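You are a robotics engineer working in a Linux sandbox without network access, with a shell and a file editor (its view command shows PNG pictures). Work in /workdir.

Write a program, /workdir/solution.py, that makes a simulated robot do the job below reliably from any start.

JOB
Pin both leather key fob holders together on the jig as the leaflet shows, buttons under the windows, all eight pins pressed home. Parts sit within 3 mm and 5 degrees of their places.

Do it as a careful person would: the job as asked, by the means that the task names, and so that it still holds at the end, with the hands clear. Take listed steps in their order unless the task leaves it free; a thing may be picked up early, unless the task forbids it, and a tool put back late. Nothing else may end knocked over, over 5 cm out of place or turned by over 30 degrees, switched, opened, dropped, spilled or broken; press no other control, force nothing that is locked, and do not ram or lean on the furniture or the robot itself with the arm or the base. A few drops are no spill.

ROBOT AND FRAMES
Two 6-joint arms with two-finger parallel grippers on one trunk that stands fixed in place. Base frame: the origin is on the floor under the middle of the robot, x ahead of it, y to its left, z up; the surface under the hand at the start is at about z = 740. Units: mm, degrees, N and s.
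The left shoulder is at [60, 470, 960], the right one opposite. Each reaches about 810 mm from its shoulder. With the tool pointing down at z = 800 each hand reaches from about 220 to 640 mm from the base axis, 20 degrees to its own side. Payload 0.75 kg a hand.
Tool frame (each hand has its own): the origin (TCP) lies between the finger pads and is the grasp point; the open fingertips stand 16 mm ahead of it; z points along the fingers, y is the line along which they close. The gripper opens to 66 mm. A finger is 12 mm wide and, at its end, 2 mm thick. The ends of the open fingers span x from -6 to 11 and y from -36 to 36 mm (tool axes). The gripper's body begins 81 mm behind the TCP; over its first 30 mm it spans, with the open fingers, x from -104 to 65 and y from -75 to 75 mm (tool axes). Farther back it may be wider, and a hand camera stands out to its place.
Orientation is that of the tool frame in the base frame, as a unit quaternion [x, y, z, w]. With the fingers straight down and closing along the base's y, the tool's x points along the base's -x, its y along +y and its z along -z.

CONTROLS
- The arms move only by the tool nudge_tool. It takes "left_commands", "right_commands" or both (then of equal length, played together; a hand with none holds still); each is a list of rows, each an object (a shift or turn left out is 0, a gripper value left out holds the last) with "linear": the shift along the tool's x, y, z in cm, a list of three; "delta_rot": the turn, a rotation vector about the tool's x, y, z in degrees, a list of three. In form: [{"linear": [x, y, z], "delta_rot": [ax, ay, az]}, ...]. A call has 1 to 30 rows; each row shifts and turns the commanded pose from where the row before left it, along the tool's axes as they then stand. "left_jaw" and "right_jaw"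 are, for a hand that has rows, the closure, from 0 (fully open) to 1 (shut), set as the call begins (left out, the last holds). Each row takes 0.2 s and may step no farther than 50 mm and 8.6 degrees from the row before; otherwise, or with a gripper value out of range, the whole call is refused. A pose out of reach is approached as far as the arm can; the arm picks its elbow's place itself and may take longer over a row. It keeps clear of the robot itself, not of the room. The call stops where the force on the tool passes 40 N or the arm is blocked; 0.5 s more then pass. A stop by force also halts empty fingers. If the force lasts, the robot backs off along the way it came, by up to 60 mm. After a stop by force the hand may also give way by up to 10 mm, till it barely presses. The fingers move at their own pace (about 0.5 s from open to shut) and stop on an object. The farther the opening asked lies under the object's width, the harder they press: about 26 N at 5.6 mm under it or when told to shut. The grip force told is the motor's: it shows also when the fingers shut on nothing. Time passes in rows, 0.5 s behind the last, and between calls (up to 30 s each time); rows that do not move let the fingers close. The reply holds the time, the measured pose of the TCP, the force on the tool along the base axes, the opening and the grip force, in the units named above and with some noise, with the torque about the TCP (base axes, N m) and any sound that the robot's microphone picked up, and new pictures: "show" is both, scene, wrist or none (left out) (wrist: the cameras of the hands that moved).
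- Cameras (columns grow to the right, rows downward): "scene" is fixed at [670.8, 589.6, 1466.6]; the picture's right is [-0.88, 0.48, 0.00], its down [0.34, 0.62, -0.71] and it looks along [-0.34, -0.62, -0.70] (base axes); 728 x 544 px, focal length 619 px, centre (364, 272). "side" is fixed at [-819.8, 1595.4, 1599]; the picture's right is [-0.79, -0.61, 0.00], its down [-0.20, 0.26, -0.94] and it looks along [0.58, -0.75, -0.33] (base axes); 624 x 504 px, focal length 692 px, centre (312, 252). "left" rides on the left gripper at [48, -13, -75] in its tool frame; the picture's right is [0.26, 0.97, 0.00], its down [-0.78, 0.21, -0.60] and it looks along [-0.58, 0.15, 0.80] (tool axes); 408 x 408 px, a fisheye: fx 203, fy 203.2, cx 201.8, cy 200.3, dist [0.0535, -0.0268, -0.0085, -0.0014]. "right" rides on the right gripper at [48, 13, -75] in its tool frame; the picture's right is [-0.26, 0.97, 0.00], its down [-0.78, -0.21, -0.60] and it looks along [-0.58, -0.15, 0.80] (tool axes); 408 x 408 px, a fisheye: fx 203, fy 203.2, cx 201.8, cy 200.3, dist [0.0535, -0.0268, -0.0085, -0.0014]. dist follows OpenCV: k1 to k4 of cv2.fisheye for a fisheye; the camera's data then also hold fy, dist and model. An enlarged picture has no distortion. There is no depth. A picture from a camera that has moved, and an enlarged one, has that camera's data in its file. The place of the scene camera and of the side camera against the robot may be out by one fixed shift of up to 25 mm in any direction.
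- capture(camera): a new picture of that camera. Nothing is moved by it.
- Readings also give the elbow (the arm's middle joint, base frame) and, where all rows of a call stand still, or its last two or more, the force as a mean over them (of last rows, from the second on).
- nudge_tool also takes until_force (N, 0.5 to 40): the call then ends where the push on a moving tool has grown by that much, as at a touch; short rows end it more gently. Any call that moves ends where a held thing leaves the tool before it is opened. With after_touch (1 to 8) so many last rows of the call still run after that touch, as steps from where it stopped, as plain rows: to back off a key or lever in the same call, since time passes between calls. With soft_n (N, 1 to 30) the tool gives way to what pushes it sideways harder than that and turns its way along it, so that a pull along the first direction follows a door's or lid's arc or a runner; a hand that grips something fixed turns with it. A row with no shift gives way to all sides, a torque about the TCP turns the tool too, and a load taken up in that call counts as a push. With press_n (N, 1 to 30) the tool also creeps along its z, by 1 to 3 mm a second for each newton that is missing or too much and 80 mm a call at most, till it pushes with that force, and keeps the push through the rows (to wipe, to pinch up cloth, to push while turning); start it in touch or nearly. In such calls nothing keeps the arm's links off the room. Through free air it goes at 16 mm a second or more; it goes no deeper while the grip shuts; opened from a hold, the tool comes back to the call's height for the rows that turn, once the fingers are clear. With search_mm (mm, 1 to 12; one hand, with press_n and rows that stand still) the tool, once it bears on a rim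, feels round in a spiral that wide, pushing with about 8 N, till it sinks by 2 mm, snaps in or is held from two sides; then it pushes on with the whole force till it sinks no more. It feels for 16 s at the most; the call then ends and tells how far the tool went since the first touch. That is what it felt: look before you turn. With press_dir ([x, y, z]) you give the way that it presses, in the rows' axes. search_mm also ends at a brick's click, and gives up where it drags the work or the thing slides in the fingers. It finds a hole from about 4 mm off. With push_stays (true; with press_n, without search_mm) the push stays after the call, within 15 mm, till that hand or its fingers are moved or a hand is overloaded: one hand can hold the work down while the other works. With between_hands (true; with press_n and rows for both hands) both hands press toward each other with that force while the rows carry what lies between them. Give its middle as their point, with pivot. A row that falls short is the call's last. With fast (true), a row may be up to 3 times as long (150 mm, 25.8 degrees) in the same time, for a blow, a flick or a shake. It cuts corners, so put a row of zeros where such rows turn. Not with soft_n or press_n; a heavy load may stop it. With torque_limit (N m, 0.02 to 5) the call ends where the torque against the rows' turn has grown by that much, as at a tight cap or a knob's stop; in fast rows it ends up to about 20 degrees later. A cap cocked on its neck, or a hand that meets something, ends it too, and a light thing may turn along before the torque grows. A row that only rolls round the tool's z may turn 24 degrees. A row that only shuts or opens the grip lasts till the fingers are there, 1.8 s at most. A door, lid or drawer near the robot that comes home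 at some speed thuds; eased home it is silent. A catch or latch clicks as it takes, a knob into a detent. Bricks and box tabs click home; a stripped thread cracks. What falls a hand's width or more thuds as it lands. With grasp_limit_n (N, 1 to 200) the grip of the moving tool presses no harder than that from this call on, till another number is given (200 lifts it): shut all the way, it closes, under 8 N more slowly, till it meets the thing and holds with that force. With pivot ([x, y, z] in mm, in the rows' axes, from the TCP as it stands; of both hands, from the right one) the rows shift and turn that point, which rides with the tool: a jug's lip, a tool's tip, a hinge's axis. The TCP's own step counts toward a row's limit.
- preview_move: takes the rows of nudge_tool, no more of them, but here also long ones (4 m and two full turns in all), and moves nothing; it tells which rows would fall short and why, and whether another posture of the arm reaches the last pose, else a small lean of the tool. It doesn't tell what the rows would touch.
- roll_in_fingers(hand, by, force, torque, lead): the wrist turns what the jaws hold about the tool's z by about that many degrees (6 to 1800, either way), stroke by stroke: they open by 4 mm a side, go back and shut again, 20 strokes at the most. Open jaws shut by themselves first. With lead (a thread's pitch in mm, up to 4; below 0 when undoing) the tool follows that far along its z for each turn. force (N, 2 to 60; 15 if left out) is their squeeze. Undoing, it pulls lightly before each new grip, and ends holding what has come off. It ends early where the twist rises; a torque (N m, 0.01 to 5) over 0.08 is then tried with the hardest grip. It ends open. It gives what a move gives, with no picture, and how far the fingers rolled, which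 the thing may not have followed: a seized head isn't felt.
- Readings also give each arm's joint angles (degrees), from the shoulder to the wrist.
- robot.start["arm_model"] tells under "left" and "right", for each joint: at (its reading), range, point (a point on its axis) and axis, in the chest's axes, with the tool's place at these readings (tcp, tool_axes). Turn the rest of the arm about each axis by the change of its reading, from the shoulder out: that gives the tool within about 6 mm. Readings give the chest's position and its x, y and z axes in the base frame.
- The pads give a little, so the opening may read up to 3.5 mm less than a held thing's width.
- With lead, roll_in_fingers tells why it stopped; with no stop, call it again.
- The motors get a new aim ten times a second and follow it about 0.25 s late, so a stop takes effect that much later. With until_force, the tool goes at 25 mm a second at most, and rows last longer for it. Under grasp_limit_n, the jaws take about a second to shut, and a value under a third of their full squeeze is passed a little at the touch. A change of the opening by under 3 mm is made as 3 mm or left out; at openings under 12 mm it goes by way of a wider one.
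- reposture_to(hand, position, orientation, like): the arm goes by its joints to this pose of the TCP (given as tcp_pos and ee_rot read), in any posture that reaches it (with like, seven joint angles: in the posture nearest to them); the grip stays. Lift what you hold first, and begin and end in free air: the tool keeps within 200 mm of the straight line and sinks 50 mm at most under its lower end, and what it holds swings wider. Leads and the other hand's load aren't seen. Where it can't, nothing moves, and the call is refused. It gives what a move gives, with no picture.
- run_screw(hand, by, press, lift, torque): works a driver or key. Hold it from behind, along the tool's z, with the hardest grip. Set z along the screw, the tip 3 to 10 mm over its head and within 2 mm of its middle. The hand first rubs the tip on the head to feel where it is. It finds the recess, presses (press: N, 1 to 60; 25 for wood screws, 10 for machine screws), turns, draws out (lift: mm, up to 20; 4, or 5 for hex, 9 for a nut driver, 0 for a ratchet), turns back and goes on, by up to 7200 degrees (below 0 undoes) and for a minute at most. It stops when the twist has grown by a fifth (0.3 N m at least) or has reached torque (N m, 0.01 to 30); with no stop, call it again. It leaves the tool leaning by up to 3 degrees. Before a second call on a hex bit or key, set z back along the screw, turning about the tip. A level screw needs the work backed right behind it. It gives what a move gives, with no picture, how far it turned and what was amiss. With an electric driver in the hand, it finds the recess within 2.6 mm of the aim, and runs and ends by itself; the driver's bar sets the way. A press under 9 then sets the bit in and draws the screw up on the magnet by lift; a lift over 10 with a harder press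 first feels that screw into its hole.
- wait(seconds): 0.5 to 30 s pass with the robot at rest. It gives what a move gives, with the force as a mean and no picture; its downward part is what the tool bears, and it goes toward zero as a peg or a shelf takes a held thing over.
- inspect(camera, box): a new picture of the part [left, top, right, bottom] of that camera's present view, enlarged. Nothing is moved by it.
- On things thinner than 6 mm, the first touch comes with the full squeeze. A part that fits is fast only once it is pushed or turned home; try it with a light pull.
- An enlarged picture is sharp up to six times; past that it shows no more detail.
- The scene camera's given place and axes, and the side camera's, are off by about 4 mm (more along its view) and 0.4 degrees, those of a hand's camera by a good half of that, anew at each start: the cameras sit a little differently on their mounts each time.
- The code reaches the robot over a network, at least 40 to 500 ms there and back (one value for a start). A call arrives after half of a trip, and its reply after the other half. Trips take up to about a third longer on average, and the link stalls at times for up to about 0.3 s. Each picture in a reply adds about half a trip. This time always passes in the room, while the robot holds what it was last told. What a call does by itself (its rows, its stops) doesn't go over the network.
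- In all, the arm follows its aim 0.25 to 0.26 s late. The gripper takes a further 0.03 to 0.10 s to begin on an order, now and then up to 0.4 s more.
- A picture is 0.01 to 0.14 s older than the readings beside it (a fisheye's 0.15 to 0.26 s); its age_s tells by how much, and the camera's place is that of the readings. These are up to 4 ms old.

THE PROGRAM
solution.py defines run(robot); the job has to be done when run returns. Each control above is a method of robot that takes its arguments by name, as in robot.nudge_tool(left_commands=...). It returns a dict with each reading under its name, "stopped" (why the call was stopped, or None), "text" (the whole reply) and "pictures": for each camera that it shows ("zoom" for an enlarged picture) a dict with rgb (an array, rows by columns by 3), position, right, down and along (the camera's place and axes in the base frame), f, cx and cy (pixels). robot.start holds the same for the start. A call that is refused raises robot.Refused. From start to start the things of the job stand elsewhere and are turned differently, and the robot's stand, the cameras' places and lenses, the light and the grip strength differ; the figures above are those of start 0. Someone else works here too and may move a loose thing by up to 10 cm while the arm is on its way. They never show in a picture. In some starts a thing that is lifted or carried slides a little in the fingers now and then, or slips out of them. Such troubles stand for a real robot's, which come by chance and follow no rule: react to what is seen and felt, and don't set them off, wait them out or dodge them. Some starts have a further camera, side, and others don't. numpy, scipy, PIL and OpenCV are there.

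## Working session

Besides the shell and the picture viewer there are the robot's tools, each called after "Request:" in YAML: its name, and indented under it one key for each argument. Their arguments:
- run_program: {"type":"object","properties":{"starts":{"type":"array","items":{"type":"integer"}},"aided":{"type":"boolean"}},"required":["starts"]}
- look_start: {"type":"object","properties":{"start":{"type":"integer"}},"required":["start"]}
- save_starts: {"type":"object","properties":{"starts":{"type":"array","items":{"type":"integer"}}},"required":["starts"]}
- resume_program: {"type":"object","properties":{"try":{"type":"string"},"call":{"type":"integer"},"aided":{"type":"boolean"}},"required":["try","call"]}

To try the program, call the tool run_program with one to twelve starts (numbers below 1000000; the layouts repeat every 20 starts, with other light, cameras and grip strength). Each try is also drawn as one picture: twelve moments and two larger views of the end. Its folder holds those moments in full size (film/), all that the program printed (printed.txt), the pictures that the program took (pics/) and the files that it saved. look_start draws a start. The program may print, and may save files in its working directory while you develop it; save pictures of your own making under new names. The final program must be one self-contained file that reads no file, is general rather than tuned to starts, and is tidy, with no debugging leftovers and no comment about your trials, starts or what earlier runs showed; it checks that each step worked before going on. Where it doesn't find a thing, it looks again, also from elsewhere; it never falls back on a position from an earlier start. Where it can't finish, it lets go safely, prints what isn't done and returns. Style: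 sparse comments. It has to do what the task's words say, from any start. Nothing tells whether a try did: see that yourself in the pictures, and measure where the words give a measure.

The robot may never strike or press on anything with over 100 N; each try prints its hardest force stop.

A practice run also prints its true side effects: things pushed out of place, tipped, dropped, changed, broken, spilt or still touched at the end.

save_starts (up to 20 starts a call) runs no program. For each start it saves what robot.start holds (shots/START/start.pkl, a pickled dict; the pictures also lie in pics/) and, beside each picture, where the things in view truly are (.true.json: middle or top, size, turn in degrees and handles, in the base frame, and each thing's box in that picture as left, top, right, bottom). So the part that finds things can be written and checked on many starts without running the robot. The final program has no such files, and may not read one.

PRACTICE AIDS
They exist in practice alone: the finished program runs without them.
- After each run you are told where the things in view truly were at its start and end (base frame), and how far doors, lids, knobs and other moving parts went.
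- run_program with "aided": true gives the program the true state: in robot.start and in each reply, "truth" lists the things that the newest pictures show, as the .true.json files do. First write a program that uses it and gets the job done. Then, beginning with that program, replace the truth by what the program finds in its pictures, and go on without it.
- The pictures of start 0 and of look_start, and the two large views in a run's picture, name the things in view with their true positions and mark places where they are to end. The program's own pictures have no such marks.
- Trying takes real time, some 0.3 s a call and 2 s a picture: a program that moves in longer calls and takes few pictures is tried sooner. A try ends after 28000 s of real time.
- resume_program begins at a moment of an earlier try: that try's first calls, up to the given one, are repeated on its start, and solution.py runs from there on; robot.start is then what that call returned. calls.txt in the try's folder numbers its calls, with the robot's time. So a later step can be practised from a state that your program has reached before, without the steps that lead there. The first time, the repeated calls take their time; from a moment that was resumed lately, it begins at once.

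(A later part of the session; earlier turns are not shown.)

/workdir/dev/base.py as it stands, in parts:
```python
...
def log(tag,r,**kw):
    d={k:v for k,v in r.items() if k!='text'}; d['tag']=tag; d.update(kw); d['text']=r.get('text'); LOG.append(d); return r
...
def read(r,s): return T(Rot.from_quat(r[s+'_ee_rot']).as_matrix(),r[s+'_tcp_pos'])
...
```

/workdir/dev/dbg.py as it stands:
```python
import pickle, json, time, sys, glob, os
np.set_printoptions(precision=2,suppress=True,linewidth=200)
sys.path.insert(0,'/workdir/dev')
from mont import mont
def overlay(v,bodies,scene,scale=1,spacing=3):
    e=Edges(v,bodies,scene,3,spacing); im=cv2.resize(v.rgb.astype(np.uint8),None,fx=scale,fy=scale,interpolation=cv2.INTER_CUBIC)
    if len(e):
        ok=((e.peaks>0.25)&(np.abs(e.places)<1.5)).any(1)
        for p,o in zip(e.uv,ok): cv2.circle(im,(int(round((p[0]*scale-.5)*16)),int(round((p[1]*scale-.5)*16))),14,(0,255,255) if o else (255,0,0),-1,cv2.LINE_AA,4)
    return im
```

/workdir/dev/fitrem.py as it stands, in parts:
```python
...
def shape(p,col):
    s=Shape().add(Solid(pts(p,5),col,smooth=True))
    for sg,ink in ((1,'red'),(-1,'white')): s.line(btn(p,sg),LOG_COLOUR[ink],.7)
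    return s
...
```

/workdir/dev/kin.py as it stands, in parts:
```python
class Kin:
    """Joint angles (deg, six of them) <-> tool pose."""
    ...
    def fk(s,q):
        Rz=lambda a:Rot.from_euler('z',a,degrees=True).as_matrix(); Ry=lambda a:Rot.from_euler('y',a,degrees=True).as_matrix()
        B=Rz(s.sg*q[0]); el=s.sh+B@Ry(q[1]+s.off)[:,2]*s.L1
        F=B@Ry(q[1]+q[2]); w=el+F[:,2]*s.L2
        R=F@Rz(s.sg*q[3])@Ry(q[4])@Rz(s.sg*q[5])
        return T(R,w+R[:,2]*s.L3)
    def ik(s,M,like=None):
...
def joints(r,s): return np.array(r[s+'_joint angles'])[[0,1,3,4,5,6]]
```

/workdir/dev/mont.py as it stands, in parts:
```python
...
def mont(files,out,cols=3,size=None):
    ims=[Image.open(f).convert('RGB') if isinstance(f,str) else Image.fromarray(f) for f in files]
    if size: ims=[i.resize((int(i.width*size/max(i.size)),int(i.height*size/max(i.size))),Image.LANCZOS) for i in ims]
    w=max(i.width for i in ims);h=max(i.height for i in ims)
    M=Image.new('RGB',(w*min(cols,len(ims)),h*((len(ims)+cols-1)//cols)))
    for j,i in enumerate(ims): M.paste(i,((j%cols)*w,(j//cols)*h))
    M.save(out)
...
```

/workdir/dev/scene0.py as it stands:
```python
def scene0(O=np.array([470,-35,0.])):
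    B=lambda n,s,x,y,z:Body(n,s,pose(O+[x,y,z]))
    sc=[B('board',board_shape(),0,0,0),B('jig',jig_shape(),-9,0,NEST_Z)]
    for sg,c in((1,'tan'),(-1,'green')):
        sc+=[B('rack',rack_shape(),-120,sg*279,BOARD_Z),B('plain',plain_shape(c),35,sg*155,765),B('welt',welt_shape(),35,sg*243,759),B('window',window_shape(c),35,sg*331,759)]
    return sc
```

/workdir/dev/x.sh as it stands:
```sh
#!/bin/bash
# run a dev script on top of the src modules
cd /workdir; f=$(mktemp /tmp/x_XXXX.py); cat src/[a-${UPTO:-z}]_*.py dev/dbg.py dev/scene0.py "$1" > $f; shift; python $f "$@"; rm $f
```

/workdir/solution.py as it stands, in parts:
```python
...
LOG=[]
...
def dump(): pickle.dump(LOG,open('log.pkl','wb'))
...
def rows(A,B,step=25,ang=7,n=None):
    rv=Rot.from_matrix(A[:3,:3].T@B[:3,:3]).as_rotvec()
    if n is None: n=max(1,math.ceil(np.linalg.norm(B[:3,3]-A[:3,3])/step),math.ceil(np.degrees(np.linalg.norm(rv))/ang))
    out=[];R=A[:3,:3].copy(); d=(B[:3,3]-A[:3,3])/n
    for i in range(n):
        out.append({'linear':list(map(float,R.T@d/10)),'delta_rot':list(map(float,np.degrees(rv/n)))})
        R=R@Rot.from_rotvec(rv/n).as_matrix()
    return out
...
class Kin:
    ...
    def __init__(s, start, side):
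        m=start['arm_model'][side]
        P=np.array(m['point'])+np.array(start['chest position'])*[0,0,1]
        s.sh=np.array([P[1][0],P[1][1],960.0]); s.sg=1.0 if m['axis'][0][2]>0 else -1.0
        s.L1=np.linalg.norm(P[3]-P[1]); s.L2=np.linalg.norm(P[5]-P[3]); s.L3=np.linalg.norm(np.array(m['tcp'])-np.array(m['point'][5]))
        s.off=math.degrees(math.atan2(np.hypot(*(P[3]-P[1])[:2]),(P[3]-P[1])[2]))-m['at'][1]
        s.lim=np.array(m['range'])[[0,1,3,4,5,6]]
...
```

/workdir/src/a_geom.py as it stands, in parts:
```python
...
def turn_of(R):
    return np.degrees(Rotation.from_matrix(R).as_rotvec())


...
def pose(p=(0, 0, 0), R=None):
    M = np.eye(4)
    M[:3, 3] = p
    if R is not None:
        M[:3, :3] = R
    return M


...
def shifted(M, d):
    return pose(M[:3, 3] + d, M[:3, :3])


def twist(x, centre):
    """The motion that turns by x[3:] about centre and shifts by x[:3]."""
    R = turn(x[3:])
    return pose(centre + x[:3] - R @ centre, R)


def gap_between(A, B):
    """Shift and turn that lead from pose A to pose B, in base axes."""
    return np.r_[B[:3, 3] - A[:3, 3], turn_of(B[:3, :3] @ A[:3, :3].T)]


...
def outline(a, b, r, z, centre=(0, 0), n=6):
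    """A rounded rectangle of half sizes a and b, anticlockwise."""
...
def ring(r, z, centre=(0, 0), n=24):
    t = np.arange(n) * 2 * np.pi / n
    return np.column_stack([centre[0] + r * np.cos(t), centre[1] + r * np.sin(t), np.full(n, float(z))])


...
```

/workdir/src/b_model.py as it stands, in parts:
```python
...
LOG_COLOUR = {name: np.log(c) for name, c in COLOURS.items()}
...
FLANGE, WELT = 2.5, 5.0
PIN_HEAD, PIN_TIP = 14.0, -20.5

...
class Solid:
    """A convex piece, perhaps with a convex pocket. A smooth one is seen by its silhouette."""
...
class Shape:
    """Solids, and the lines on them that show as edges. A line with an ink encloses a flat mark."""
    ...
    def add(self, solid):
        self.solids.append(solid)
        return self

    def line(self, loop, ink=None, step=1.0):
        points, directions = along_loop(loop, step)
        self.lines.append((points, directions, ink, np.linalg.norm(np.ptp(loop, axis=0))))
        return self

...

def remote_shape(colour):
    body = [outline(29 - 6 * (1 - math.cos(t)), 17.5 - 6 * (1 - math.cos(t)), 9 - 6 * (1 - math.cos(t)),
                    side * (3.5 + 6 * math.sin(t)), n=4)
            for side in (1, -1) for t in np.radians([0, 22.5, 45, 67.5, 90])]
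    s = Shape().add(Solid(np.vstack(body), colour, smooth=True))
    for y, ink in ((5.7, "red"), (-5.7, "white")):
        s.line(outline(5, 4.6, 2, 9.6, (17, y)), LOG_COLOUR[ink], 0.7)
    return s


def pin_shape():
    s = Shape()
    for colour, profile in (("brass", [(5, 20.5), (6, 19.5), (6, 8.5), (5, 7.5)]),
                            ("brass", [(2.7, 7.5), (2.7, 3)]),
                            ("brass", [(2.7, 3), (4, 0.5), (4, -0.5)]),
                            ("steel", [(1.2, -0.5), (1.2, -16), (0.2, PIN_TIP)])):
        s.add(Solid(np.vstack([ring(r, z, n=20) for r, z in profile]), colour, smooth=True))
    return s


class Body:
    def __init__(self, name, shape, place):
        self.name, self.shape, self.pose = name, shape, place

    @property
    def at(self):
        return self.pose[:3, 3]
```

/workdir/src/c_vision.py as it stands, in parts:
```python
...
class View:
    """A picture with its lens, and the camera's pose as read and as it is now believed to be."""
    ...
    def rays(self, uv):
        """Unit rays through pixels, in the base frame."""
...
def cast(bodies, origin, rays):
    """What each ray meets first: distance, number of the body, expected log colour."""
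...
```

```bash
cd /workdir; python - <<'E'
s=open('src/b_model.py').read()
a=s.index('def remote_shape'); b=s.index('class Body')
s=s[:a]+'''def remote_shape(colour):
    body = [outline(22.1 + 6.9 * math.cos(t), 10.5 + 6.9 * math.cos(t), 0.7 + 6.9 * math.cos(t),
                    side * (2 + 6.9 * math.sin(t)), n=5)
            for side in (1, -1) for t in np.radians(np.linspace(0, 90, 6))]
    s = Shape().add(Solid(np.vstack(body), colour, smooth=True))
    for y, ink in ((5.67, "red"), (-5.67, "white")):
        s.line(outline(5.05, 4.6, 2.4, 9.6, (14.6, y)), LOG_COLOUR[ink], 0.7)
    return s


def pin_shape():
    """Its z runs from the tip to the head."""
    s = Shape()
    for colour, profile in (("brass", [(4.9, 20.5), (5.8, 19.4), (6.1, 18.5), (6.1, 9.2), (5.7, 8.2), (2.8, 6.3)]),
                            ("brass", [(2.75, 6.3), (2.75, 2.1)]),
                            ("brass", [(2.75, 2.1), (3.85, 0.3), (3.85, PIN_COLLAR)]),
                            ("steel", [(1.12, PIN_COLLAR), (1.12, -15.7), (0.12, PIN_TIP)])):
        s.add(Solid(np.vstack([ring(r, z, n=20) for r, z in profile]), colour, smooth=True))
    return s


def box(xs, ys, zs):
    return np.array([[x, y, z] for x in xs for y in ys for z in zs], float)


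def finger_shape(side):
    """In tool axes, for shut jaws; the first solid is the wedge that grips."""
    def section(back):
        return box((PAD[0] + 5 + 0.2 * back, PAD[0] - 5 - 0.35 * back),
                   (side * (0.1 * back - 0.13), side * (1.5 + 0.455 * back)), [PAD[2] - back])
    s = Shape().add(Solid(np.vstack([section(0), section(62)]), "finger", smooth=True))
    knuckle = [[20 + 11.5 * math.cos(t), side * y, -53 + 11.5 * math.sin(t)] for t in np.arange(10) * np.pi / 5
               for y in (3, 34)]
    return s.add(Solid(np.vstack([knuckle, box((-29, 27), (side * 3, side * 34), (-48, -80))]), "finger"))


def palm_shape(side):
    s = Shape().add(Solid(box((-24, 27), (-77, 77), (-78, -104)), "finger"))
    s.add(Solid(box((-35, 35), (-35, 35), (-104, -230)), "finger"))
    s.add(Solid([[x, y, z] for y in (-28, 28) for x, z in ((-107, -96), (-122, -124), (-80, -146), (-20, -130),
                                                           (-20, -100))], "finger"))
    return s.add(Solid(box((27, 64), (-13 * side - 13, -13 * side + 13), (-70, -100)), "finger"))


'''+s[b:]
s=s.replace("PIN_HEAD, PIN_TIP = 14.0, -20.5","PIN_TOP, PIN_HEAD, PIN_COLLAR, PIN_TIP = 20.5, 14.0, -2.0, -20.5\nPAD = np.array([3.5, 0.0, 16.0])  # middle of the fingertips' ends, in tool axes")
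open('src/b_model.py','w').write(s)
E
cat > /tmp/t.py <<'E'
L=pickle.load(open(f'runs/006_start19/log.pkl','rb'));ims=[]
for d in L:
    if d['tag']=='g':
        s=d['side'];v=View(d['pictures'][s]); M=pose(d[s+'_tcp_pos'],Rotation.from_quat(d[s+'_ee_rot']).as_matrix()); v.pose=inv(M)@v.read
        g=d[s+'_finger_gap']; palm=palm_shape(1 if s=='left' else -1); palm.solids=palm.solids[:3]
        B=[Body('f',finger_shape(k),pose([0,k*g/2,0])) for k in (1,-1)]+[Body('p',palm,pose())]
        uv=np.stack(np.meshgrid(np.arange(408)+.5,np.arange(408)+.5),-1).reshape(-1,2)
        o=cast(B,v.pose[:3,3],v.rays(uv))[1].reshape(408,408)
        im=np.clip((v.rgb/255)**.6*255,0,255).astype(np.uint8); im[cv2.Canny(((o+1)*60).astype(np.uint8),20,40)>0]=(0,255,255); ims.append(im)
mont(ims[:3]+ims[4:7],'/tmp/a.png',3)
print({k:v for k,v in d['pictures'][s].items() if k!='rgb'}); print({k:v for k,v in d.items() if k not in('pictures','truth','text','cmd')}); print(sorted({t['name'] for t in d['truth']}))
E
dev/x.sh /tmp/t.py
```

```text
Traceback (most recent call last):
  File "/tmp/x_A5KS.py", line 555, in <module>
    print({k:v for k,v in d['pictures'][s].items() if k!='rgb'}); print({k:v for k,v in d.items() if k not in('pictures','truth','text','cmd')}); print(sorted({t['name'] for t in d['truth']}))
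                          ~~~~~~~~~~~~~^^^
KeyError: 'right'
```

View /tmp/a.png

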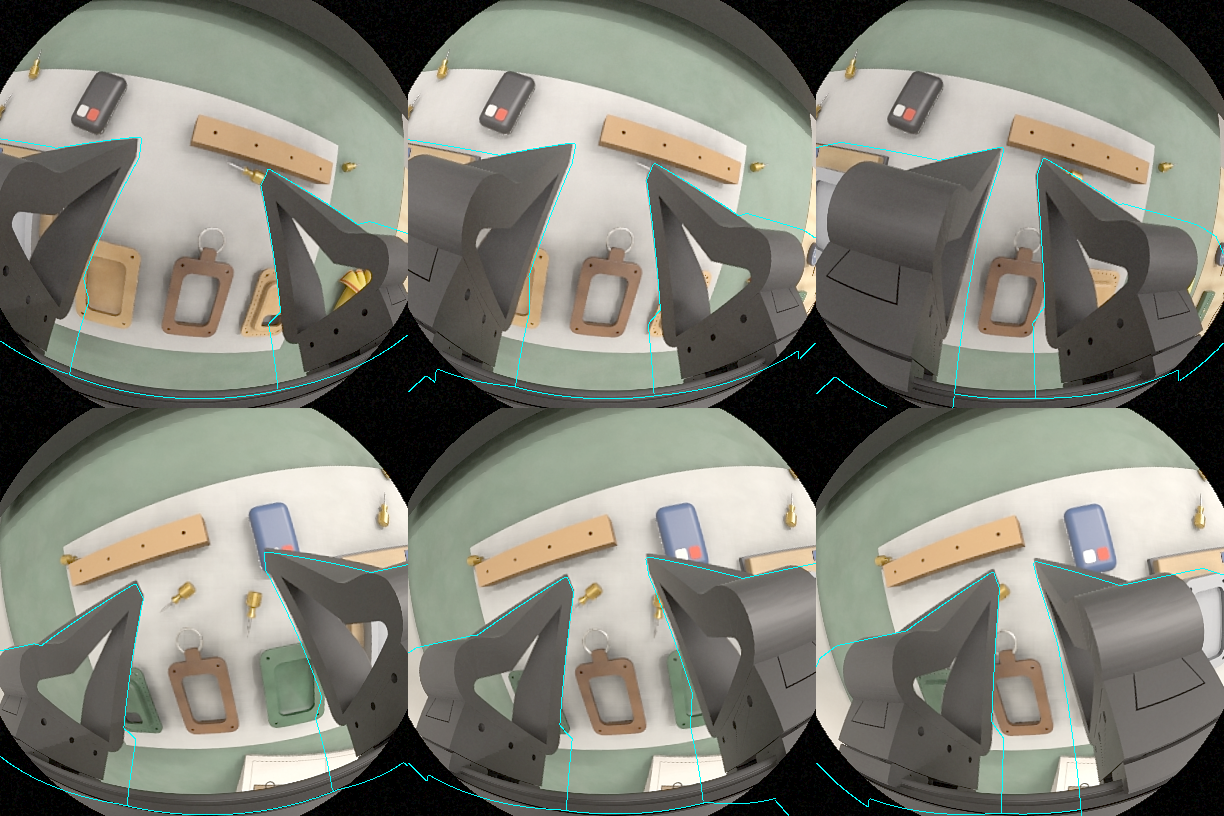

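```bash
cd /workdir; cat > /tmp/t.py <<'E'
exec(open('dev/base.py').read().split('class A')[0]); exec(open('dev/kin.py').read())
st=pickle.load(open('shots/0/start.pkl','rb'))
L=pickle.load(open('runs/004_start0/log.pkl','rb'))
print(len(L),{k:v for k,v in L[5].items() if k not in('pictures','truth','cmd')})
print({k:v for k,v in st['pictures']['left'].items() if k!='rgb'})
k=Kin(st,'left'); X=[];Y=[];Q=[]
for d in L:
    if d.get('side')!='left' or 'cmd' not in d: continue
    M=read(d,'left'); q=k.ik(M,joints(d,'left')); qc=k.ik(d['cmd'],q)
    if qc is None: continue
    J=np.array([gap_between(k.fk(q),k.fk(q+.01*e))/.01 for e in np.eye(6)])
    tau=J[:,:3]@np.array(d['left_ft_force'])*180/np.pi/1000+J[:,3:]@np.array(d['left_torque'])
    X.append(q-qc);Y.append(tau);Q.append(q)
X,Y=np.array(X),np.array(Y)
for j in range(6):
    p=np.polyfit(X[:,j],Y[:,j],1); print(j,'Nm/deg',p.round(3),'res',(Y[:,j]-np.polyval(p,X[:,j])).std().round(3),'lag pct',np.percentile(X[:,j],[3,25,50,75,97]),'tau',np.percentile(Y[:,j],[3,97]))
E
UPTO=a dev/x.sh /tmp/t.py
```

```text
235 {'stopped': None, 't': 15.7, 'left_tcp_pos': [488.9, 59.2, 882.3], 'left_ee_rot': [0.161, 0.91, -0.066, 0.375], 'left_ft_force': [-0.7, -0.3, 0.5], 'left_mean force': [-0.56, 0.63, 0.84], 'left_torque': [0.02, 0.01, 0.0], 'left_finger_gap': 66.0, 'left_gripper_force': 0.1, 'left_joint angles': [50.7, 32.7, 0.0, 88.6, -50.8, 27.6, 70.2], 'left_elbow': [193.9, 305.9, 1180.1], 'right_tcp_pos': [312.9, -164.2, 1072.2], 'right_ee_rot': [-0.001, 1.0, -0.005, -0.004], 'right_ft_force': [0.3, 0.7, 0.3], 'right_mean force': [-0.24, -0.12, -0.36], 'right_torque': [0.02, -0.02, 0.02], 'right_finger_gap': 66.0, 'right_gripper_force': 0.0, 'right_joint angles': [50.4, 8.0, 0.0, 77.7, 0.0, 95.2, 50.3], 'right_elbow': [124.1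, -393.0, 1249.1], 'chest position': [-0.1, 0.0, 959.9], 'chest axes': [[1.0, 0.0, 0.0], [0.0, 1.0, 0.0], [0.0, 0.0, 1.0]], 'tag': 'wait', 'text': 't: 15.7\nleft_tcp_pos: [488.9, 59.2, 882.3]\nleft_ee_rot: [0.161, 0.91, -0.066, 0.375]\nleft_ft_force: [-0.7, -0.3, 0.5]\nleft_mean force: [-0.56, 0.63, 0.84]\nleft_torque: [0.02, 0.01, 0.0]\nleft_finger_gap: 66.0\nleft_gripper_force: 0.1\nleft_joint angles: [50.7, 32.7, 0.0, 88.6, -50.8, 27.6, 70.2]\nleft_elbow: [193.9, 305.9, 1180.1]\nright_tcp_pos: [312.9, -164.2, 1072.2]\nright_ee_rot: [-0.001, 1.0, -0.005, -0.004]\nright_ft_force: [0.3, 0.7, 0.3]\nright_mean force: [-0.24, -0.12, -0.36]\nright_torque: [0.02, -0.02, 0.02]\nright_finger_gap: 66.0\nright_gripper_force: 0.0\nright_joint angles: [50.4, 8.0, 0.0, 77.7, 0.0, 95.2, 50.3]\nright_elbow: [124.1, -393.0, 1249.1]\nchest position: [-0.1, 0.0, 959.9]\nchest axes: [[1.0, 0.0, 0.0], [0.0, 1.0, 0.0], [0.0, 0.0, 1.0]]'}
{'position': array([ 280.7,  116. , 1101.4]), 'right': array([-0.25,  0.97,  0.01]), 'down': array([0.78, 0.2 , 0.59]), 'along': array([ 0.57,  0.16, -0.81]), 'f': 203.0, 'cx': 201.8, 'cy': 200.3, 'fy': 203.2, 'dist': array([ 0.05, -0.03, -0.01, -0.  ]), 'model': 'fisheye', 'age_s': 0.227}
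0 Nm/deg [0.21 0.01] res 0.341 lag pct [-0.16 -0.07 -0.02  0.02  0.23] tau [-0.66  0.58]
1 Nm/deg [ 0.73 -0.19] res 0.294 lag pct [-0.35 -0.05  0.1   0.21  1.31] tau [-0.85  0.75]
2 Nm/deg [1.2  0.31] res 0.412 lag pct [-0.51 -0.36 -0.28 -0.21  0.22] tau [-0.78  0.92]
3 Nm/deg [ 0.04 -0.02] res 0.068 lag pct [-0.17  0.27  0.54  0.75  1.29] tau [-0.13  0.13]
4 Nm/deg [ 0.42 -0.08] res 0.216 lag pct [-0.23  0.11  0.22  0.33  0.56] tau [-0.46  0.41]
5 Nm/deg [0.02 0.01] res 0.029 lag pct [-1.1  -0.65 -0.37 -0.15  0.37] tau [-0.05  0.05]
```

```bash
cd /workdir; cat > /tmp/t.py <<'E'
exec(open('dev/base.py').read().split('class A')[0]); exec(open('dev/kin.py').read())
st=pickle.load(open('shots/0/start.pkl','rb'))
L=pickle.load(open('runs/004_start0/log.pkl','rb'))
print(repr(st['pictures']['left']['right'].tolist()))
k=Kin(st,'left');pq=None
for d in L[:130]:
    if d.get('side')!='left' or 'cmd' not in d: continue
    M=read(d,'left'); q=k.ik(M,joints(d,'left')); qc=k.ik(d['cmd'],q)
    if pq is not None and (d['t']<60 or int(d['t'])%3==0): print('%6.1f %-6s'%(d['t'],d['tag']),' '.join('%6.2f'%x for x in qc-pc),'|',' '.join('%6.2f'%x for x in q-pq),'|',' '.join('%6.2f'%x for x in q-qc))
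    pq,pc=q,qc
E
UPTO=a dev/x.sh /tmp/t.py
```

```text
[-0.2528, 0.9674, 0.0149]
  19.1 j0       0.25  -0.00   0.00   0.00  -0.00   0.00 |  -0.06   0.40  -0.08  -0.44  -0.18   0.32 |  -0.14  -0.20  -0.21   1.04   0.38  -0.78
  19.9 j0       0.25   0.00   0.00  -0.00  -0.00   0.00 |   0.15  -0.03   0.04  -0.06  -0.02   0.20 |  -0.25  -0.23  -0.16   0.98   0.36  -0.58
  20.9 j0       0.25   0.00  -0.00   0.00   0.00  -0.00 |   0.37  -0.01   0.03  -0.70  -0.02   0.67 |  -0.13  -0.24  -0.13   0.28   0.34   0.09
  21.6 j0       0.25  -0.00   0.00  -0.00  -0.00   0.00 |   0.24   0.09  -0.11   0.00   0.09  -0.05 |  -0.14  -0.15  -0.24   0.28   0.43   0.04
  22.4 j0       0.25  -0.00   0.00   0.00   0.00   0.00 |   0.32  -0.03   0.03   0.01  -0.07   0.09 |  -0.08  -0.18  -0.22   0.29   0.36   0.13
  23.3 j0       0.25   0.00  -0.00   0.00   0.00  -0.00 |   0.31   0.06  -0.07  -0.40   0.04   0.21 |  -0.02  -0.12  -0.28  -0.11   0.39   0.34
  24.1 j0       0.00   0.00   0.00   0.00   0.00   0.00 |   0.00   0.01   0.00  -0.02  -0.01   0.02 |  -0.02  -0.11  -0.28  -0.13   0.39   0.36
  24.9 j0       0.00   0.00   0.00   0.00   0.00   0.00 |   0.00   0.01   0.00  -0.02  -0.01   0.02 |  -0.02  -0.10  -0.27  -0.15   0.38   0.39
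  25.7 j0       0.00   0.00   0.00   0.00   0.00   0.00 |   0.00   0.01   0.00  -0.02  -0.01   0.02 |  -0.02  -0.09  -0.27  -0.17   0.37   0.41
  26.5 j0      -0.25   0.00   0.00  -0.00  -0.00   0.00 |   0.01   0.04  -0.08   0.16   0.13  -0.28 |   0.24  -0.05  -0.35  -0.01   0.49   0.13
  27.3 j0      -0.25   0.00   0.00  -0.00  -0.00  -0.00 |  -0.27  -0.09   0.19   0.23  -0.16  -0.50 |   0.22  -0.15  -0.16   0.22   0.34  -0.36
  28.1 j0      -0.25   0.00  -0.00   0.00   0.00  -0.00 |  -0.11  -0.00   0.03  -0.09  -0.02   0.22 |   0.36  -0.15  -0.13   0.13   0.32  -0.15
  28.9 j0      -0.25  -0.00   0.00  -0.00   0.00   0.00 |  -0.41   0.02  -0.04   0.14  -0.02  -0.13 |   0.20  -0.13  -0.17   0.27   0.30  -0.27
  29.7 j0      -0.25  -0.00   0.00   0.00   0.00  -0.00 |  -0.29  -0.01   0.04  -0.03  -0.03  -0.01 |   0.16  -0.14  -0.13   0.24   0.27  -0.28
  30.6 j0      -0.25   0.00  -0.00   0.00  -0.00  -0.00 |  -0.34   0.06  -0.18   0.45   0.21  -0.42 |   0.08  -0.07  -0.31   0.69   0.48  -0.70
  31.4 j0      -0.25  -0.00   0.00  -0.00   0.00   0.00 |  -0.32   0.00  -0.01   0.39  -0.09  -0.33 |   0.01  -0.07  -0.32   1.07   0.39  -1.04
  32.4 j0      -0.25  -0.00   0.00   0.00  -0.00  -0.00 |  -0.10  -0.02   0.17  -0.54  -0.07   0.77 |   0.16  -0.09  -0.15   0.53   0.32  -0.27
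  33.2 j0      -0.25   0.00   0.00   0.00   0.00   0.00 |  -0.22   0.04  -0.10  -0.07  -0.09  -0.02 |   0.19  -0.05  -0.25   0.46   0.23  -0.28
  34.0 j0      -0.25   0.00   0.00  -0.00  -0.00   0.00 |  -0.33  -0.03  -0.02   0.38   0.07  -0.29 |   0.11  -0.09  -0.26   0.84   0.30  -0.58
  34.8 j0      -0.25   0.00   0.00   0.00  -0.00   0.00 |  -0.27   0.03  -0.05  -0.12  -0.15   0.01 |   0.09  -0.05  -0.31   0.72   0.15  -0.57
  35.6 j0      -0.25   0.00   0.00   0.00   0.00   0.00 |  -0.06   0.00   0.08  -0.45   0.14   0.40 |   0.28  -0.05  -0.23   0.27   0.29  -0.17
  36.4 j0       0.00   0.00   0.00   0.00   0.00   0.00 |  -0.02   0.01   0.01  -0.02  -0.02   0.01 |   0.27  -0.04  -0.22   0.26   0.27  -0.16
  37.2 j0       0.00   0.00   0.00   0.00   0.00   0.00 |  -0.01   0.01  -0.02   0.02  -0.00  -0.03 |   0.26  -0.03  -0.24   0.27   0.27  -0.19
  38.0 j0       0.00   0.00   0.00   0.00   0.00   0.00 |   0.00   0.01   0.00  -0.02  -0.01   0.02 |   0.26  -0.02  -0.24   0.25   0.26  -0.17
  38.8 j0       0.25   0.00   0.00   0.00   0.00   0.00 |  -0.06   0.02  -0.07   0.29   0.05  -0.20 |  -0.05   0.00  -0.31   0.54   0.31  -0.37
  39.7 j0       0.25   0.00   0.00   0.00   0.00  -0.00 |   0.07  -0.01   0.09   0.25  -0.10  -0.19 |  -0.23  -0.01  -0.22   0.79   0.21  -0.55
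  40.5 j0       0.25  -0.00   0.00   0.00   0.00  -0.00 |   0.37   0.03  -0.10   0.15   0.14   0.03 |  -0.11   0.01  -0.32   0.94   0.35  -0.52
  41.3 j0       0.25   0.00   0.00   0.00   0.00  -0.00 |   0.30   0.00  -0.05   0.06   0.18  -0.32 |  -0.06   0.02  -0.37   1.00   0.53  -0.84
  42.1 j0       0.25   0.00   0.00   0.00   0.00   0.00 |   0.15   0.03   0.07  -0.91  -0.25   1.00 |  -0.16   0.05  -0.30   0.09   0.29   0.15
  42.9 j0       0.25   0.00  -0.00   0.00  -0.00  -0.00 |   0.25  -0.04   0.02   0.31  -0.02  -0.37 |  -0.16   0.00  -0.29   0.40   0.27  -0.21
  43.7 j0       0.00   0.00   0.00   0.00   0.00   0.00 |   0.00   0.01   0.00  -0.02  -0.01   0.02 |  -0.16   0.01  -0.28   0.38   0.26  -0.19
  44.5 j0       0.00   0.00   0.00   0.00   0.00   0.00 |   0.01   0.01  -0.02   0.01   0.01  -0.01 |  -0.15   0.03  -0.31   0.40   0.27  -0.20
  45.3 j1       0.00   0.25   0.00  -0.00   0.00   0.00 |  -0.02  -0.03   0.08  -0.39  -0.15   0.48 |  -0.17  -0.25  -0.22   0.00   0.12   0.28
  46.1 j1       0.00   0.25   0.00   0.00   0.00   0.00 |   0.02   0.15  -0.05   0.44   0.09  -0.70 |  -0.15  -0.35  -0.27   0.44   0.22  -0.42
  46.9 j1       0.00   0.25   0.00  -0.00  -0.00   0.00 |  -0.01   0.13   0.05  -0.62  -0.12   0.69 |  -0.16  -0.47  -0.22  -0.19   0.10   0.27
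  47.7 j1      -0.00   0.25  -0.00   0.00   0.00  -0.00 |   0.06   0.26  -0.08   1.07   0.21  -1.32 |  -0.10  -0.46  -0.30   0.89   0.31  -1.05
  48.5 j1       0.00   0.25  -0.00   0.00   0.00   0.00 |  -0.03   0.31  -0.00   0.00  -0.08   0.33 |  -0.13  -0.40  -0.30   0.89   0.23  -0.72
  49.4 j1      -0.00   0.25   0.00  -0.00   0.00   0.00 |   0.01   0.47   0.03  -0.32   0.06   0.38 |  -0.13  -0.18  -0.27   0.56   0.30  -0.35
  50.2 j1       0.00   0.00   0.00   0.00   0.00   0.00 |  -0.01   0.01  -0.02   0.02  -0.00  -0.03 |  -0.14  -0.17  -0.29   0.58   0.29  -0.37
  51.0 j1       0.00   0.00   0.00   0.00   0.00   0.00 |   0.01   0.01  -0.02   0.01   0.01  -0.01 |  -0.13  -0.16  -0.32   0.59   0.31  -0.38
  51.8 j1       0.00   0.00   0.00   0.00   0.00   0.00 |  -0.01   0.01  -0.02   0.02  -0.00  -0.03 |  -0.14  -0.15  -0.34   0.61   0.31  -0.41
  52.6 j1       0.00  -0.25  -0.00   0.00  -0.00  -0.00 |   0.07   0.06  -0.09  -0.25   0.15   0.21 |  -0.07   0.17  -0.43   0.36   0.46  -0.19
  53.4 j1      -0.00  -0.25   0.00   0.00   0.00  -0.00 |  -0.08  -0.09   0.07   0.45  -0.31  -0.59 |  -0.15   0.33  -0.36   0.81   0.15  -0.78
  54.2 j1       0.00  -0.25   0.00  -0.00   0.00   0.00 |   0.03   0.01  -0.00  -0.06   0.12   0.04 |  -0.12   0.59  -0.36   0.75   0.27  -0.74
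  55.0 j1       0.00  -0.25   0.00   0.00   0.00  -0.00 |  -0.02   0.01  -0.02   0.71   0.28  -0.70 |  -0.14   0.85  -0.38   1.47   0.55  -1.44
  55.8 j1       0.00  -0.25   0.00   0.00   0.00  -0.00 |   0.04  -0.03  -0.00  -0.87   0.02   1.21 |  -0.09   1.07  -0.39   0.60   0.57  -0.23
  56.7 j1       0.00  -0.25  -0.00   0.00  -0.00  -0.00 |   0.05   0.01   0.00   0.00  -0.01  -0.06 |  -0.04   1.33  -0.38   0.60   0.56  -0.29
  57.5 j1       0.00  -0.25   0.00  -0.00  -0.00   0.00 |  -0.05  -0.21   0.10   0.07  -0.39  -0.24 |  -0.09   1.37  -0.28   0.66   0.16  -0.53
  58.4 j1      -0.00  -0.25  -0.00   0.00   0.00  -0.00 |  -0.04  -0.27  -0.11   0.62   0.04  -0.53 |  -0.13   1.35  -0.39   1.29   0.20  -1.06
  59.2 j1       0.00  -0.25   0.00  -0.00  -0.00   0.00 |   0.04  -0.25   0.07  -0.17   0.00   0.14 |  -0.09   1.35  -0.32   1.12   0.20  -0.92
  60.1 j1      -0.00  -0.25  -0.00   0.00   0.00  -0.00 |   0.02  -0.21  -0.04  -0.23   0.08   0.34 |  -0.07   1.38  -0.35   0.89   0.29  -0.57
  60.9 j1       0.00  -0.25   0.00  -0.00   0.00   0.00 |   0.00  -0.34   0.04  -0.24  -0.09   0.15 |  -0.07   1.29  -0.31   0.66   0.20  -0.43
  63.3 j1       0.00   0.00   0.00   0.00   0.00   0.00 |  -0.01  -0.02   0.02   0.01  -0.00  -0.02 |  -0.07   1.14  -0.23   0.59   0.27  -0.37
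  66.5 j1       0.00   0.25   0.00  -0.00  -0.00   0.00 |  -0.01   0.04   0.06   0.68   0.13  -0.56 |  -0.09   0.34  -0.06   0.41   0.18  -0.18
  69.7 j1       0.00   0.00   0.00   0.00   0.00   0.00 |  -0.06  -0.01  -0.03   0.44  -0.08  -0.38 |  -0.11  -0.24  -0.10   0.77   0.21  -0.58
  72.1 j2       0.00  -0.00   0.25   0.00  -0.00   0.00 |  -0.00  -0.00   0.07  -0.56  -0.08   0.51 |  -0.07  -0.16  -0.59  -0.23   0.26   0.39
  72.9 j2       0.00   0.00   0.25   0.00   0.00  -0.00 |  -0.04   0.01   0.35  -0.06  -0.15   0.03 |  -0.11  -0.16  -0.48  -0.29   0.11   0.42
  75.5 j2       0.00  -0.00   0.25   0.00   0.00   0.00 |   0.02   0.04   0.31  -0.17   0.07   0.60 |  -0.10  -0.15  -0.39   0.21   0.04   0.15
  78.7 j2       0.00   0.00  -0.25   0.00  -0.00  -0.00 |  -0.02   0.00  -0.06   0.63   0.07  -0.56 |  -0.08  -0.13  -0.11   0.94   0.12  -0.67
  81.2 j2       0.00  -0.00  -0.25  -0.00   0.00   0.00 |   0.06   0.10  -0.32  -1.06   0.12   1.31 |  -0.01  -0.00   0.17   0.05   0.32   0.45
  84.5 j2      -0.00  -0.00  -0.25   0.00   0.00  -0.00 |   0.11   0.00  -0.15  -1.00   0.07   1.20 |   0.04  -0.01   0.09   0.39   0.57  -0.17
  90.4 j2       0.00   0.00   0.00   0.00   0.00   0.00 |   0.01  -0.01  -0.03   0.05   0.03  -0.06 |   0.04   0.04   0.22   0.49   0.37  -0.26
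  93.6 j2      -0.00   0.00   0.25   0.00   0.00  -0.00 |   0.02   0.03   0.18   0.20   0.07  -0.62 |   0.01   0.03  -0.57   0.49   0.27  -0.46
  96.1 j2       0.00   0.00   0.00   0.00   0.00   0.00 |  -0.00   0.01   0.00  -0.23   0.04   0.05 |   0.04   0.04  -0.51   0.71   0.17  -0.66
  96.9 j2       0.00   0.00   0.00   0.00   0.00   0.00 |   0.00   0.01   0.00  -0.02  -0.01   0.02 |   0.04   0.05  -0.50   0.69   0.16  -0.63
  99.4 j3       0.00   0.00   0.00   0.67   0.00   0.00 |  -0.03  -0.05   0.07   0.60  -0.06   0.52 |  -0.01   0.01  -0.38   0.11   0.17   0.21
 102.0 j3       0.00   0.00   0.00   0.67   0.00  -0.00 |  -0.05   0.05  -0.10   1.52   0.03  -0.67 |   0.00   0.10  -0.48   0.54   0.17  -0.59
 102.8 j3       0.00   0.00   0.00   0.00   0.00   0.00 |   0.00   0.00   0.00   0.00   0.00   0.00 |   0.00   0.10  -0.48   0.54   0.17  -0.59
 105.3 j3       0.00   0.00   0.00  -0.67   0.00   0.00 |  -0.05  -0.02   0.09   0.09  -0.15  -0.93 |  -0.04   0.10  -0.41   1.34   0.09  -1.43
 108.5 j3       0.00   0.00  -0.00  -0.67   0.00  -0.00 |  -0.02  -0.00   0.06   0.01   0.18  -0.70 |  -0.03   0.10  -0.37   1.42   0.37  -0.96
 111.7 j3       0.00   0.00   0.00  -0.67  -0.00  -0.00 |   0.04   0.02   0.01  -1.10   0.11   0.50 |   0.02   0.12  -0.39   0.33   0.46   0.16
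 114.1 j3       0.00   0.00   0.00  -0.67   0.00   0.00 |   0.04   0.02   0.03  -1.89  -0.08   1.23 |  -0.02   0.11  -0.33   0.17   0.12   0.21
 114.9 j3       0.00   0.00   0.00   0.00   0.00   0.00 |  -0.05  -0.02   0.03   0.00  -0.14  -0.26 |  -0.07   0.09  -0.30   0.18  -0.02  -0.05
 117.3 j3       0.00   0.00   0.00   0.67   0.00  -0.00 |  -0.05  -0.05   0.13   1.59  -0.15  -1.23 |  -0.06   0.07  -0.18   0.95   0.01  -1.03
```

```bash
cd /workdir; cat > src/d_arm.py <<'E'


# ---------------------------------------------------------------- the arms

def hinge(axis, angles):
    """Turns about the y (1) or z (2) axis, for any number of angles."""
    c, s = np.cos(np.radians(angles)), np.sin(np.radians(angles))
    i, j = (axis + 1) % 3, (axis + 2) % 3
    R = np.zeros(np.shape(angles) + (3, 3))
    R[..., axis, axis], R[..., i, i], R[..., j, j], R[..., i, j], R[..., j, i] = 1, c, c, -s, s
    return R


class Chain:
    """An arm's kinematics. Its angles are zero with the arm stretched straight up."""

    def __init__(self, start, side):
        model = start["arm_model"][side]
        P = np.array(model["point"]) + start["chest position"]
        upper = P[3] - P[1]
        self.shoulder = P[1]
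        self.lengths = [np.linalg.norm(upper), np.linalg.norm(P[5] - P[3]), math.dist(model["tcp"], model["point"][5])]
        sign = math.copysign(1, model["axis"][0][2])
        crank = math.degrees(math.atan2(math.hypot(*upper[:2]), upper[2])) - model["at"][1]
        self.signs, self.zeros = np.array([sign, 1, 1, sign, 1, sign]), np.array([0, crank, -crank, 0, 0, 0])
        self.low, self.high = (np.delete(model["range"], 2, 0) + self.zeros[:, None]).T
        self.low[2], self.low[4] = 14, 6

    def as_read(self, q):
        return np.insert((q - self.zeros) * self.signs, 2, 0).tolist()

    def links(self, q):
        """The tool's pose, and each joint's axis and a point on it."""
        R, p, axes, points = np.eye(3), self.shoulder, [], []
        for k, (axis, length) in enumerate(zip((2, 1, 1, 2, 1, 2), (0, *self.lengths[:2], 0, self.lengths[2], 0))):
            R = R @ hinge(axis, q[..., k])
            axes.append(R[..., axis])
            points.append(p + 0 * R[..., 2])
            p = p + R[..., 2] * length
        M = np.zeros(R.shape[:-2] + (4, 4))
        M[..., :3, :3], M[..., :3, 3], M[..., 3, 3] = R, p, 1
        return M, np.stack(axes, -2), np.stack(points, -2)

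    def forward(self, q):
        return self.links(q)[0]

    def jacobian(self, q):
        M, axes, points = self.links(q)
        return np.hstack([np.radians(np.cross(axes, M[:3, 3] - points)), axes]).T

    def levers(self, q):
        """How the hand's weight loads each joint."""
        M, axes, points = self.links(q)
        weight = M[..., :3, :] @ [-25, 0, -110, 1]
        return np.cross(weight[..., None, :] - points, axes)[..., 2] / [500, 500, 300, 100, 100, 100]

    def inverse(self, M):
        a, b, c = self.lengths
        w = M[..., :3, 3] - M[..., :3, 2] * c - self.shoulder
        d = np.minimum(np.linalg.norm(w, axis=-1), a + b - 1e-6)
        heading = np.degrees(np.arctan2(w[..., 1], w[..., 0]))
        slope = np.degrees(np.arctan2(np.hypot(w[..., 0], w[..., 1]), w[..., 2]))
        upper = slope - np.degrees(np.arccos((a * a + d * d - b * b) / (2 * a * d)))
        fore = slope + np.degrees(np.arccos((b * b + d * d - a * a) / (2 * b * d)))
        W = np.swapaxes(hinge(2, heading) @ hinge(1, fore), -1, -2) @ M[..., :3, :3]
        wrist = [np.arctan2(W[..., 1, 2], W[..., 0, 2]), np.arccos(np.clip(W[..., 2, 2], -1, 1)),
                 np.arctan2(W[..., 2, 1], -W[..., 2, 0])]
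        return np.stack([heading, upper, fore - upper, *np.degrees(wrist)], -1)

    def room(self, q):
        """Degrees to the nearest limit, a straight elbow or wrist included."""
        return np.minimum(q - self.low, self.high - q).min(-1)


class Calibration:
    """Where the tool truly is at given joint readings, learnt from the pictures by a Kalman filter.

    The state: a passing and a lasting offset of each joint, its sag, the shoulder's place, the tool's mount.
    """
    SPREAD = np.r_[0.1, 0.1, 0.1, 0.25, 0.2, 0.25, 1.5, 1.5, 1.5, 2, 2, 2, 0.01, 1.5, 1.5, 1.5, 1.5, 0.5,
                   15, 15, 5, 1.5, 1.5, 1.5, 0.4, 0.4, 0.4]

    def __init__(self, chain):
        self.chain, self.x, self.P = chain, np.zeros(len(self.SPREAD)), np.diag(self.SPREAD ** 2)

    def offsets(self, q):
        return self.x[:6] + self.x[6:12] + self.x[12:18] * self.chain.levers(q)

    def true_pose(self, q):
        M = self.chain.forward(q + self.offsets(q))
        return pose(self.x[18:21]) @ M @ twist(self.x[21:], np.zeros(3))

    def joints_for(self, T):
        true = self.chain.inverse(pose(-self.x[18:21]) @ T @ inv(twist(self.x[21:], np.zeros(3))))
        q = true - self.offsets(true - self.offsets(true))
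        q[..., 2] *= true[..., 2] > 8
        return q

    def slopes(self, q):
        J, R = self.chain.jacobian(q + self.offsets(q)), self.true_pose(q)[:3, :3]
        return np.hstack([J, J, J * self.chain.levers(q), np.eye(6, 3), np.kron(np.eye(2), R)])

    def spread(self, q):
        H = self.slopes(q)
        return np.linalg.cholesky(H @ self.P @ H.T + 1e-6 * np.eye(6))

    def age(self, travel):
        keep = math.exp(-travel / 150)
        self.x[:6] *= keep
        self.P[:6] *= keep
        self.P[:, :6] *= keep
        self.P[:6, :6] += np.diag(self.SPREAD[:6] ** 2) * (1 - keep ** 2)

    def doubt(self, factor):
        self.P[:6, :6] += np.diag((factor * self.SPREAD[:6]) ** 2)

    def learn(self, q, seen, information):
        floor = np.diag([0.1, 0.1, 0.1, 0.04, 0.04, 0.04]) ** 2
        H = self.slopes(q)
        S = H @ self.P @ H.T
        for _ in range(2):
            self.x += self.P @ H.T @ np.linalg.solve(S + 1e-5 * np.eye(6), gap_between(self.true_pose(q), seen))
        noise = np.linalg.inv(information + 1e-6 * np.eye(6)) + floor
        self.P -= self.P @ H.T @ np.linalg.solve(S + noise, H @ self.P)
        self.P = (self.P + self.P.T) / 2


class Arm:
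    """Moves are planned in joint angles and sent as rows, with each joint's friction allowed for."""

    def __init__(self, robot, side):
        self.robot, self.side, self.sign = robot, side, 1 if side == "left" else -1
        self.chain = Chain(robot.start, side)
        self.calibration = Calibration(self.chain)
        self.lag = np.array([[0.15, 1.3, 0.2, 0.3, 0.45, 0.1], [-0.15, -0.35, -0.45, -0.3, 0.0, -0.1]])
        self.q = None
        self.note(robot.start)
        self.command, self.in_step = self.q.copy(), False
        self.camera = inv(self.read) @ View(robot.start["pictures"][side]).read
        self.camera_as_read = self.camera.copy()
        self.fingers = [Body("finger", finger_shape(k), pose()) for k in (1, -1)]
        self.palm = Body("palm", palm_shape(self.sign), pose())
        self.held, self.hold = None, None

    def note(self, reply):
        get = lambda name: np.array(reply[f"{self.side}_{name}"], float)
        self.read = pose(get("tcp_pos"), Rotation.from_quat(get("ee_rot")).as_matrix())
        self.gap, self.grip, self.force = float(get("finger_gap")), float(get("gripper_force")), get("ft_force")
        if f"{self.side}_mean force" in reply:
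            self.force = get("mean force")
        before, self.q = self.q, self.chain.inverse(self.read)
        if before is not None:
            self.calibration.age(3 + np.abs(self.q - before) @ [8, 8, 6, 3, 3, 1.5])
        self.reply = reply

    @property
    def pose(self):
        return self.calibration.true_pose(self.q)

    def rows_to(self, waypoints):
        rows, M = [], self.chain.forward(self.command)
        for q in waypoints:
            N = self.chain.forward(q)
            step = inv(M) @ N
            rows.append({"linear": (step[:3, 3] / 10).tolist(), "delta_rot": turn_of(step[:3, :3]).tolist()})
            M = N
        return rows

    def line(self, a, b, step):
        """Joint angles from a to b, close enough for one row each."""
        speed = np.abs(self.chain.jacobian((a + b) / 2) @ (b - a))
        n = int(max(np.linalg.norm(speed[:3]) / step, np.linalg.norm(speed[3:]) / 6.5, np.abs(b - a).max() / 9)) + 1
        while True:
            points = np.linspace(a, b, n + 1)
            M = self.chain.forward(points)
            sizes = np.array([gap_between(A, B) for A, B in zip(M, M[1:])])
            if np.linalg.norm(sizes[:, :3], axis=1).max() < 48 and np.linalg.norm(sizes[:, 3:], axis=1).max() < 8.3:
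                return list(points[1:])
            n += 1

    def send(self, waypoints, still=0, jaw=None, **options):
        """Returns why the arm stopped early, or None."""
        rows = self.rows_to(waypoints) + [{"linear": [0, 0, 0]}] * still
        if jaw is not None:
            options[f"{self.side}_jaw"] = jaw
        for k in range(0, len(rows), 30):
            self.note(self.robot.nudge_tool(**{f"{self.side}_commands": rows[k:k + 30]}, **options))
            if self.reply["stopped"]:
                self.command, self.in_step = self.q - self.lag.mean(0), False
                return self.reply["stopped"]
        if waypoints:
            self.command = waypoints[-1]
        return None

    def follow(self, path, step=35, still=0, free=True, **options):
        """Goes through these joint angles. In free air, it learns how far each joint lags."""
        waypoints, q, command = [], self.q, self.command
        for goal in path:
            moving, way = np.abs(goal - q) > 0.04, (goal > q).astype(int)
            lag = self.lag[way, np.arange(6)]
            taut, end = np.where(moving, q - lag, command), np.where(moving, goal - lag, command + goal - q)
            if np.abs(goal - q).max() > 0.5 and np.abs(taut - command).max() > 0.5:
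                waypoints += self.line(command, taut, 40)
                command = taut
            waypoints += self.line(command, end, step)
            start, q, command = q, goal, end
        stopped = self.send(waypoints, still, **options)
        if free and not stopped:
            moved = np.flatnonzero(moving & (np.abs(self.q - start) > 0.08))
            surprise = np.clip((self.q - self.command - lag)[moved], -1, 1)
            self.lag[way[moved], moved] += 0.3 * surprise
            self.lag[1 - way[moved], moved] += 0.1 * surprise
        return stopped

    def reposture(self, q):
        M = self.chain.forward(q)
        self.note(self.robot.reposture_to(hand=self.side, position=M[:3, 3].tolist(), like=self.chain.as_read(q),
                                          orientation=Rotation.from_matrix(M[:3, :3]).as_quat().tolist()))
        self.command, self.in_step = q.copy(), not self.reply["stopped"]

    def straight(self, T):
        """Joint angles along the straight way to a true pose."""
        here = self.pose
        way = gap_between(here, T)
        n = int(max(np.linalg.norm(way[:3]) / 20, np.linalg.norm(way[3:]) / 10)) + 1
        return [self.calibration.joints_for(twist(way * k / n, here[:3, 3]) @ here) for k in range(1, n + 1)]

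    def move(self, T, **options):
        return self.follow(self.straight(T), **options)

    def set_jaws(self, opening, **options):
        return self.send([], 4, jaw=float(np.clip(1 - opening / 66, 0, 1)), **options)


def tool_axes(heading, tilt, roll=0.0):
    """Fingers down, leaning toward heading by tilt; with no roll the camera trails on the low side."""
    return hinge(2, heading) @ hinge(1, 180 - np.asarray(tilt, float)) @ hinge(2, roll)
E
cat > dev/mk.sh <<'E'
#!/bin/bash
# build solution.py from the src modules plus an experiment
cd /workdir; cat src/[a-${UPTO:-z}]_*.py "$@" > solution.py; python -c "import ast;ast.parse(open('solution.py').read())"
E
chmod +x dev/mk.sh
cat > dev/e_move.py <<'E'
import pickle
np.set_printoptions(precision=2,suppress=True,linewidth=200)
def run(robot):
    out=open('dbg.txt','w'); P=lambda *a:print(*a,file=out,flush=True)
    a=Arm(robot,'left'); rng=np.random.default_rng(1); LOG=[]
    P('fk',gap_between(a.read,a.chain.forward(a.q)),a.chain.as_read(a.q),robot.start['left_joint angles'])
    for name,T in (('A',pose([480,30,860],tool_axes(0,25,180))),('B',pose([500,30,880],tool_axes(-5,55,0))),('C',pose([360,250,850],tool_axes(100,30,180)))):
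        q=a.calibration.joints_for(T); P(name,q)
        if name=='A': a.reposture(q)
        else: P(a.follow([q]))
        P('arrive',gap_between(T,a.pose),a.reply['t'])
        for still in (0,2):
            E=[]
            for i in range(14):
                G=shifted(T,rng.normal(size=3)*[1.5,1.5,1.5]); q0=a.q; a.move(G,still=still); E.append(gap_between(G,a.pose)); LOG.append((name,still,q0,a.calibration.joints_for(G),a.q,a.command))
            P(' small',still,'mean',np.mean(E,0),'sd',np.std(E,0))
        E=[];E2=[]
        for i in range(8):
            a.move(shifted(T,[0,0,15])); a.move(shifted(T,[0,0,5]),step=10); E.append(gap_between(shifted(T,[0,0,5]),a.pose)); a.move(T,step=5); E2.append(gap_between(T,a.pose))
        P(' down10 mean',np.mean(E,0),'sd',np.std(E,0)); P(' down5  mean',np.mean(E2,0),'sd',np.std(E2,0)); P(' lag',a.lag.ravel())
    # pressing on the board
    for name,T in (('P1',pose([400,100,830],tool_axes(-45,20,0))),):
        a.follow([a.calibration.joints_for(shifted(T,[0,0,50]))],jaw=1.0); a.move(T)
        for k in range(22):
            c=a.chain.forward(a.command); st=a.send([a.chain.inverse(shifted(c,[0,0,-7]))],3)
            P(name,k,'cmd',a.chain.forward(a.command)[:3,3],'at',a.read[:3,3],'F',a.force,'lag',a.q-a.command,st); LOG.append((name,a.q,a.command,a.force,a.reply['left_torque']))
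            if st or a.force[2]>27: break
        a.move(T,free=False); P('back',gap_between(T,a.pose))
        a.reposture(a.calibration.joints_for(T)); a.move(shifted(T,[0,0,-55]))
        for n in (5,15,25):
            st=a.send([],12,press_n=n,press_dir=(a.read[:3,:3].T@[0,0,-1]).tolist()); P('press',n,a.read[:3,3],a.force,st,a.reply['text'][-300:] if 0 else [l for l in a.reply['text'].split('\n') if not l.startswith(('left_','right_','chest'))])
            a.send([],3); P(' after',a.read[:3,3],a.force)
        a.move(shifted(a.pose,[0,0,60]),free=False); P('up',a.q-a.command)
    pickle.dump(LOG,open('log.pkl','wb'))
E
dev/mk.sh dev/e_move.py
```

```text
(no output)
```

Request:
run_program:
  starts: [0]
  aided: true

```text
start 0: the program ran to its end; ended at 221 s after 182 calls; force stops 1, the hardest at 45 N; side effects: none; picture: runs/007_start0/film.png
truly, at the start (base frame, mm): plain shell middle [505.0, 120.0, 763.0], turned 0.0 degrees; car remote middle [557.0, -73.0, 761.0], turned 94.0 degrees; ring welt middle [489.0, 208.0, 761.0], turned 0.0 degrees; window shell middle [505.0, 296.0, 765.0], turned 0.0 degrees; plain shell middle [505.0, -190.0, 763.0], turned 0.0 degrees; car remote middle [363.0, -210.0, 761.0], turned -68.0 degrees; ring welt middle [489.0, -278.0, 761.0], turned 0.0 degrees; window shell middle [505.0, -366.0, 765.0], turned 0.0 degrees; stitching pin middle [293.0, -10.0, 746.0], turned 180.0 degrees; stitching pin middle [301.0, 251.0, 751.0], turned -159.0 degrees; stitching pin middle [580.0, 147.0, 758.0], turned 2.0 degrees; stitching pin middle [297.0, 12.0, 746.0], turned -163.0 degrees; stitching pin middle [541.0, 2.0, 758.0], turned 38.0 degrees; stitching pin middle [369.0, -86.0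, 758.0], turned -91.0 degrees; stitching pin middle [605.0, -350.0, 746.0], turned 79.0 degrees; stitching pin middle [287.0, -338.0, 746.0], turned 180.0 degrees
truly, at the end (base frame, mm): plain shell middle [505.0, 120.0, 763.0], turned 0.0 degrees; car remote middle [557.0, -73.0, 761.0], turned 94.0 degrees; ring welt middle [489.0, 208.0, 761.0], turned 0.0 degrees; window shell middle [505.0, 296.0, 765.0], turned 0.0 degrees; plain shell middle [505.0, -190.0, 763.0], turned 0.0 degrees; car remote middle [363.0, -210.0, 761.0], turned -68.0 degrees; ring welt middle [489.0, -278.0, 761.0], turned 0.0 degrees; window shell middle [505.0, -366.0, 765.0], turned 0.0 degrees; stitching pin middle [293.0, -10.0, 746.0], turned 180.0 degrees; stitching pin middle [300.0, 250.0, 751.0], turned -153.0 degrees; stitching pin middle [580.0, 147.0, 758.0], turned 2.0 degrees; stitching pin middle [297.0, 12.0, 746.0], turned -163.0 degrees; stitching pin middle [542.0, 2.0, 758.0], turned 38.0 degrees; stitching pin middle [369.0, -86.0, 758.0], turned -91.0 degrees; stitching pin middle [605.0, -350.0, 746.0], turned 79.0 degrees; stitching pin middle [287.0, -338.0, 746.0], turned 180.0 degrees
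```

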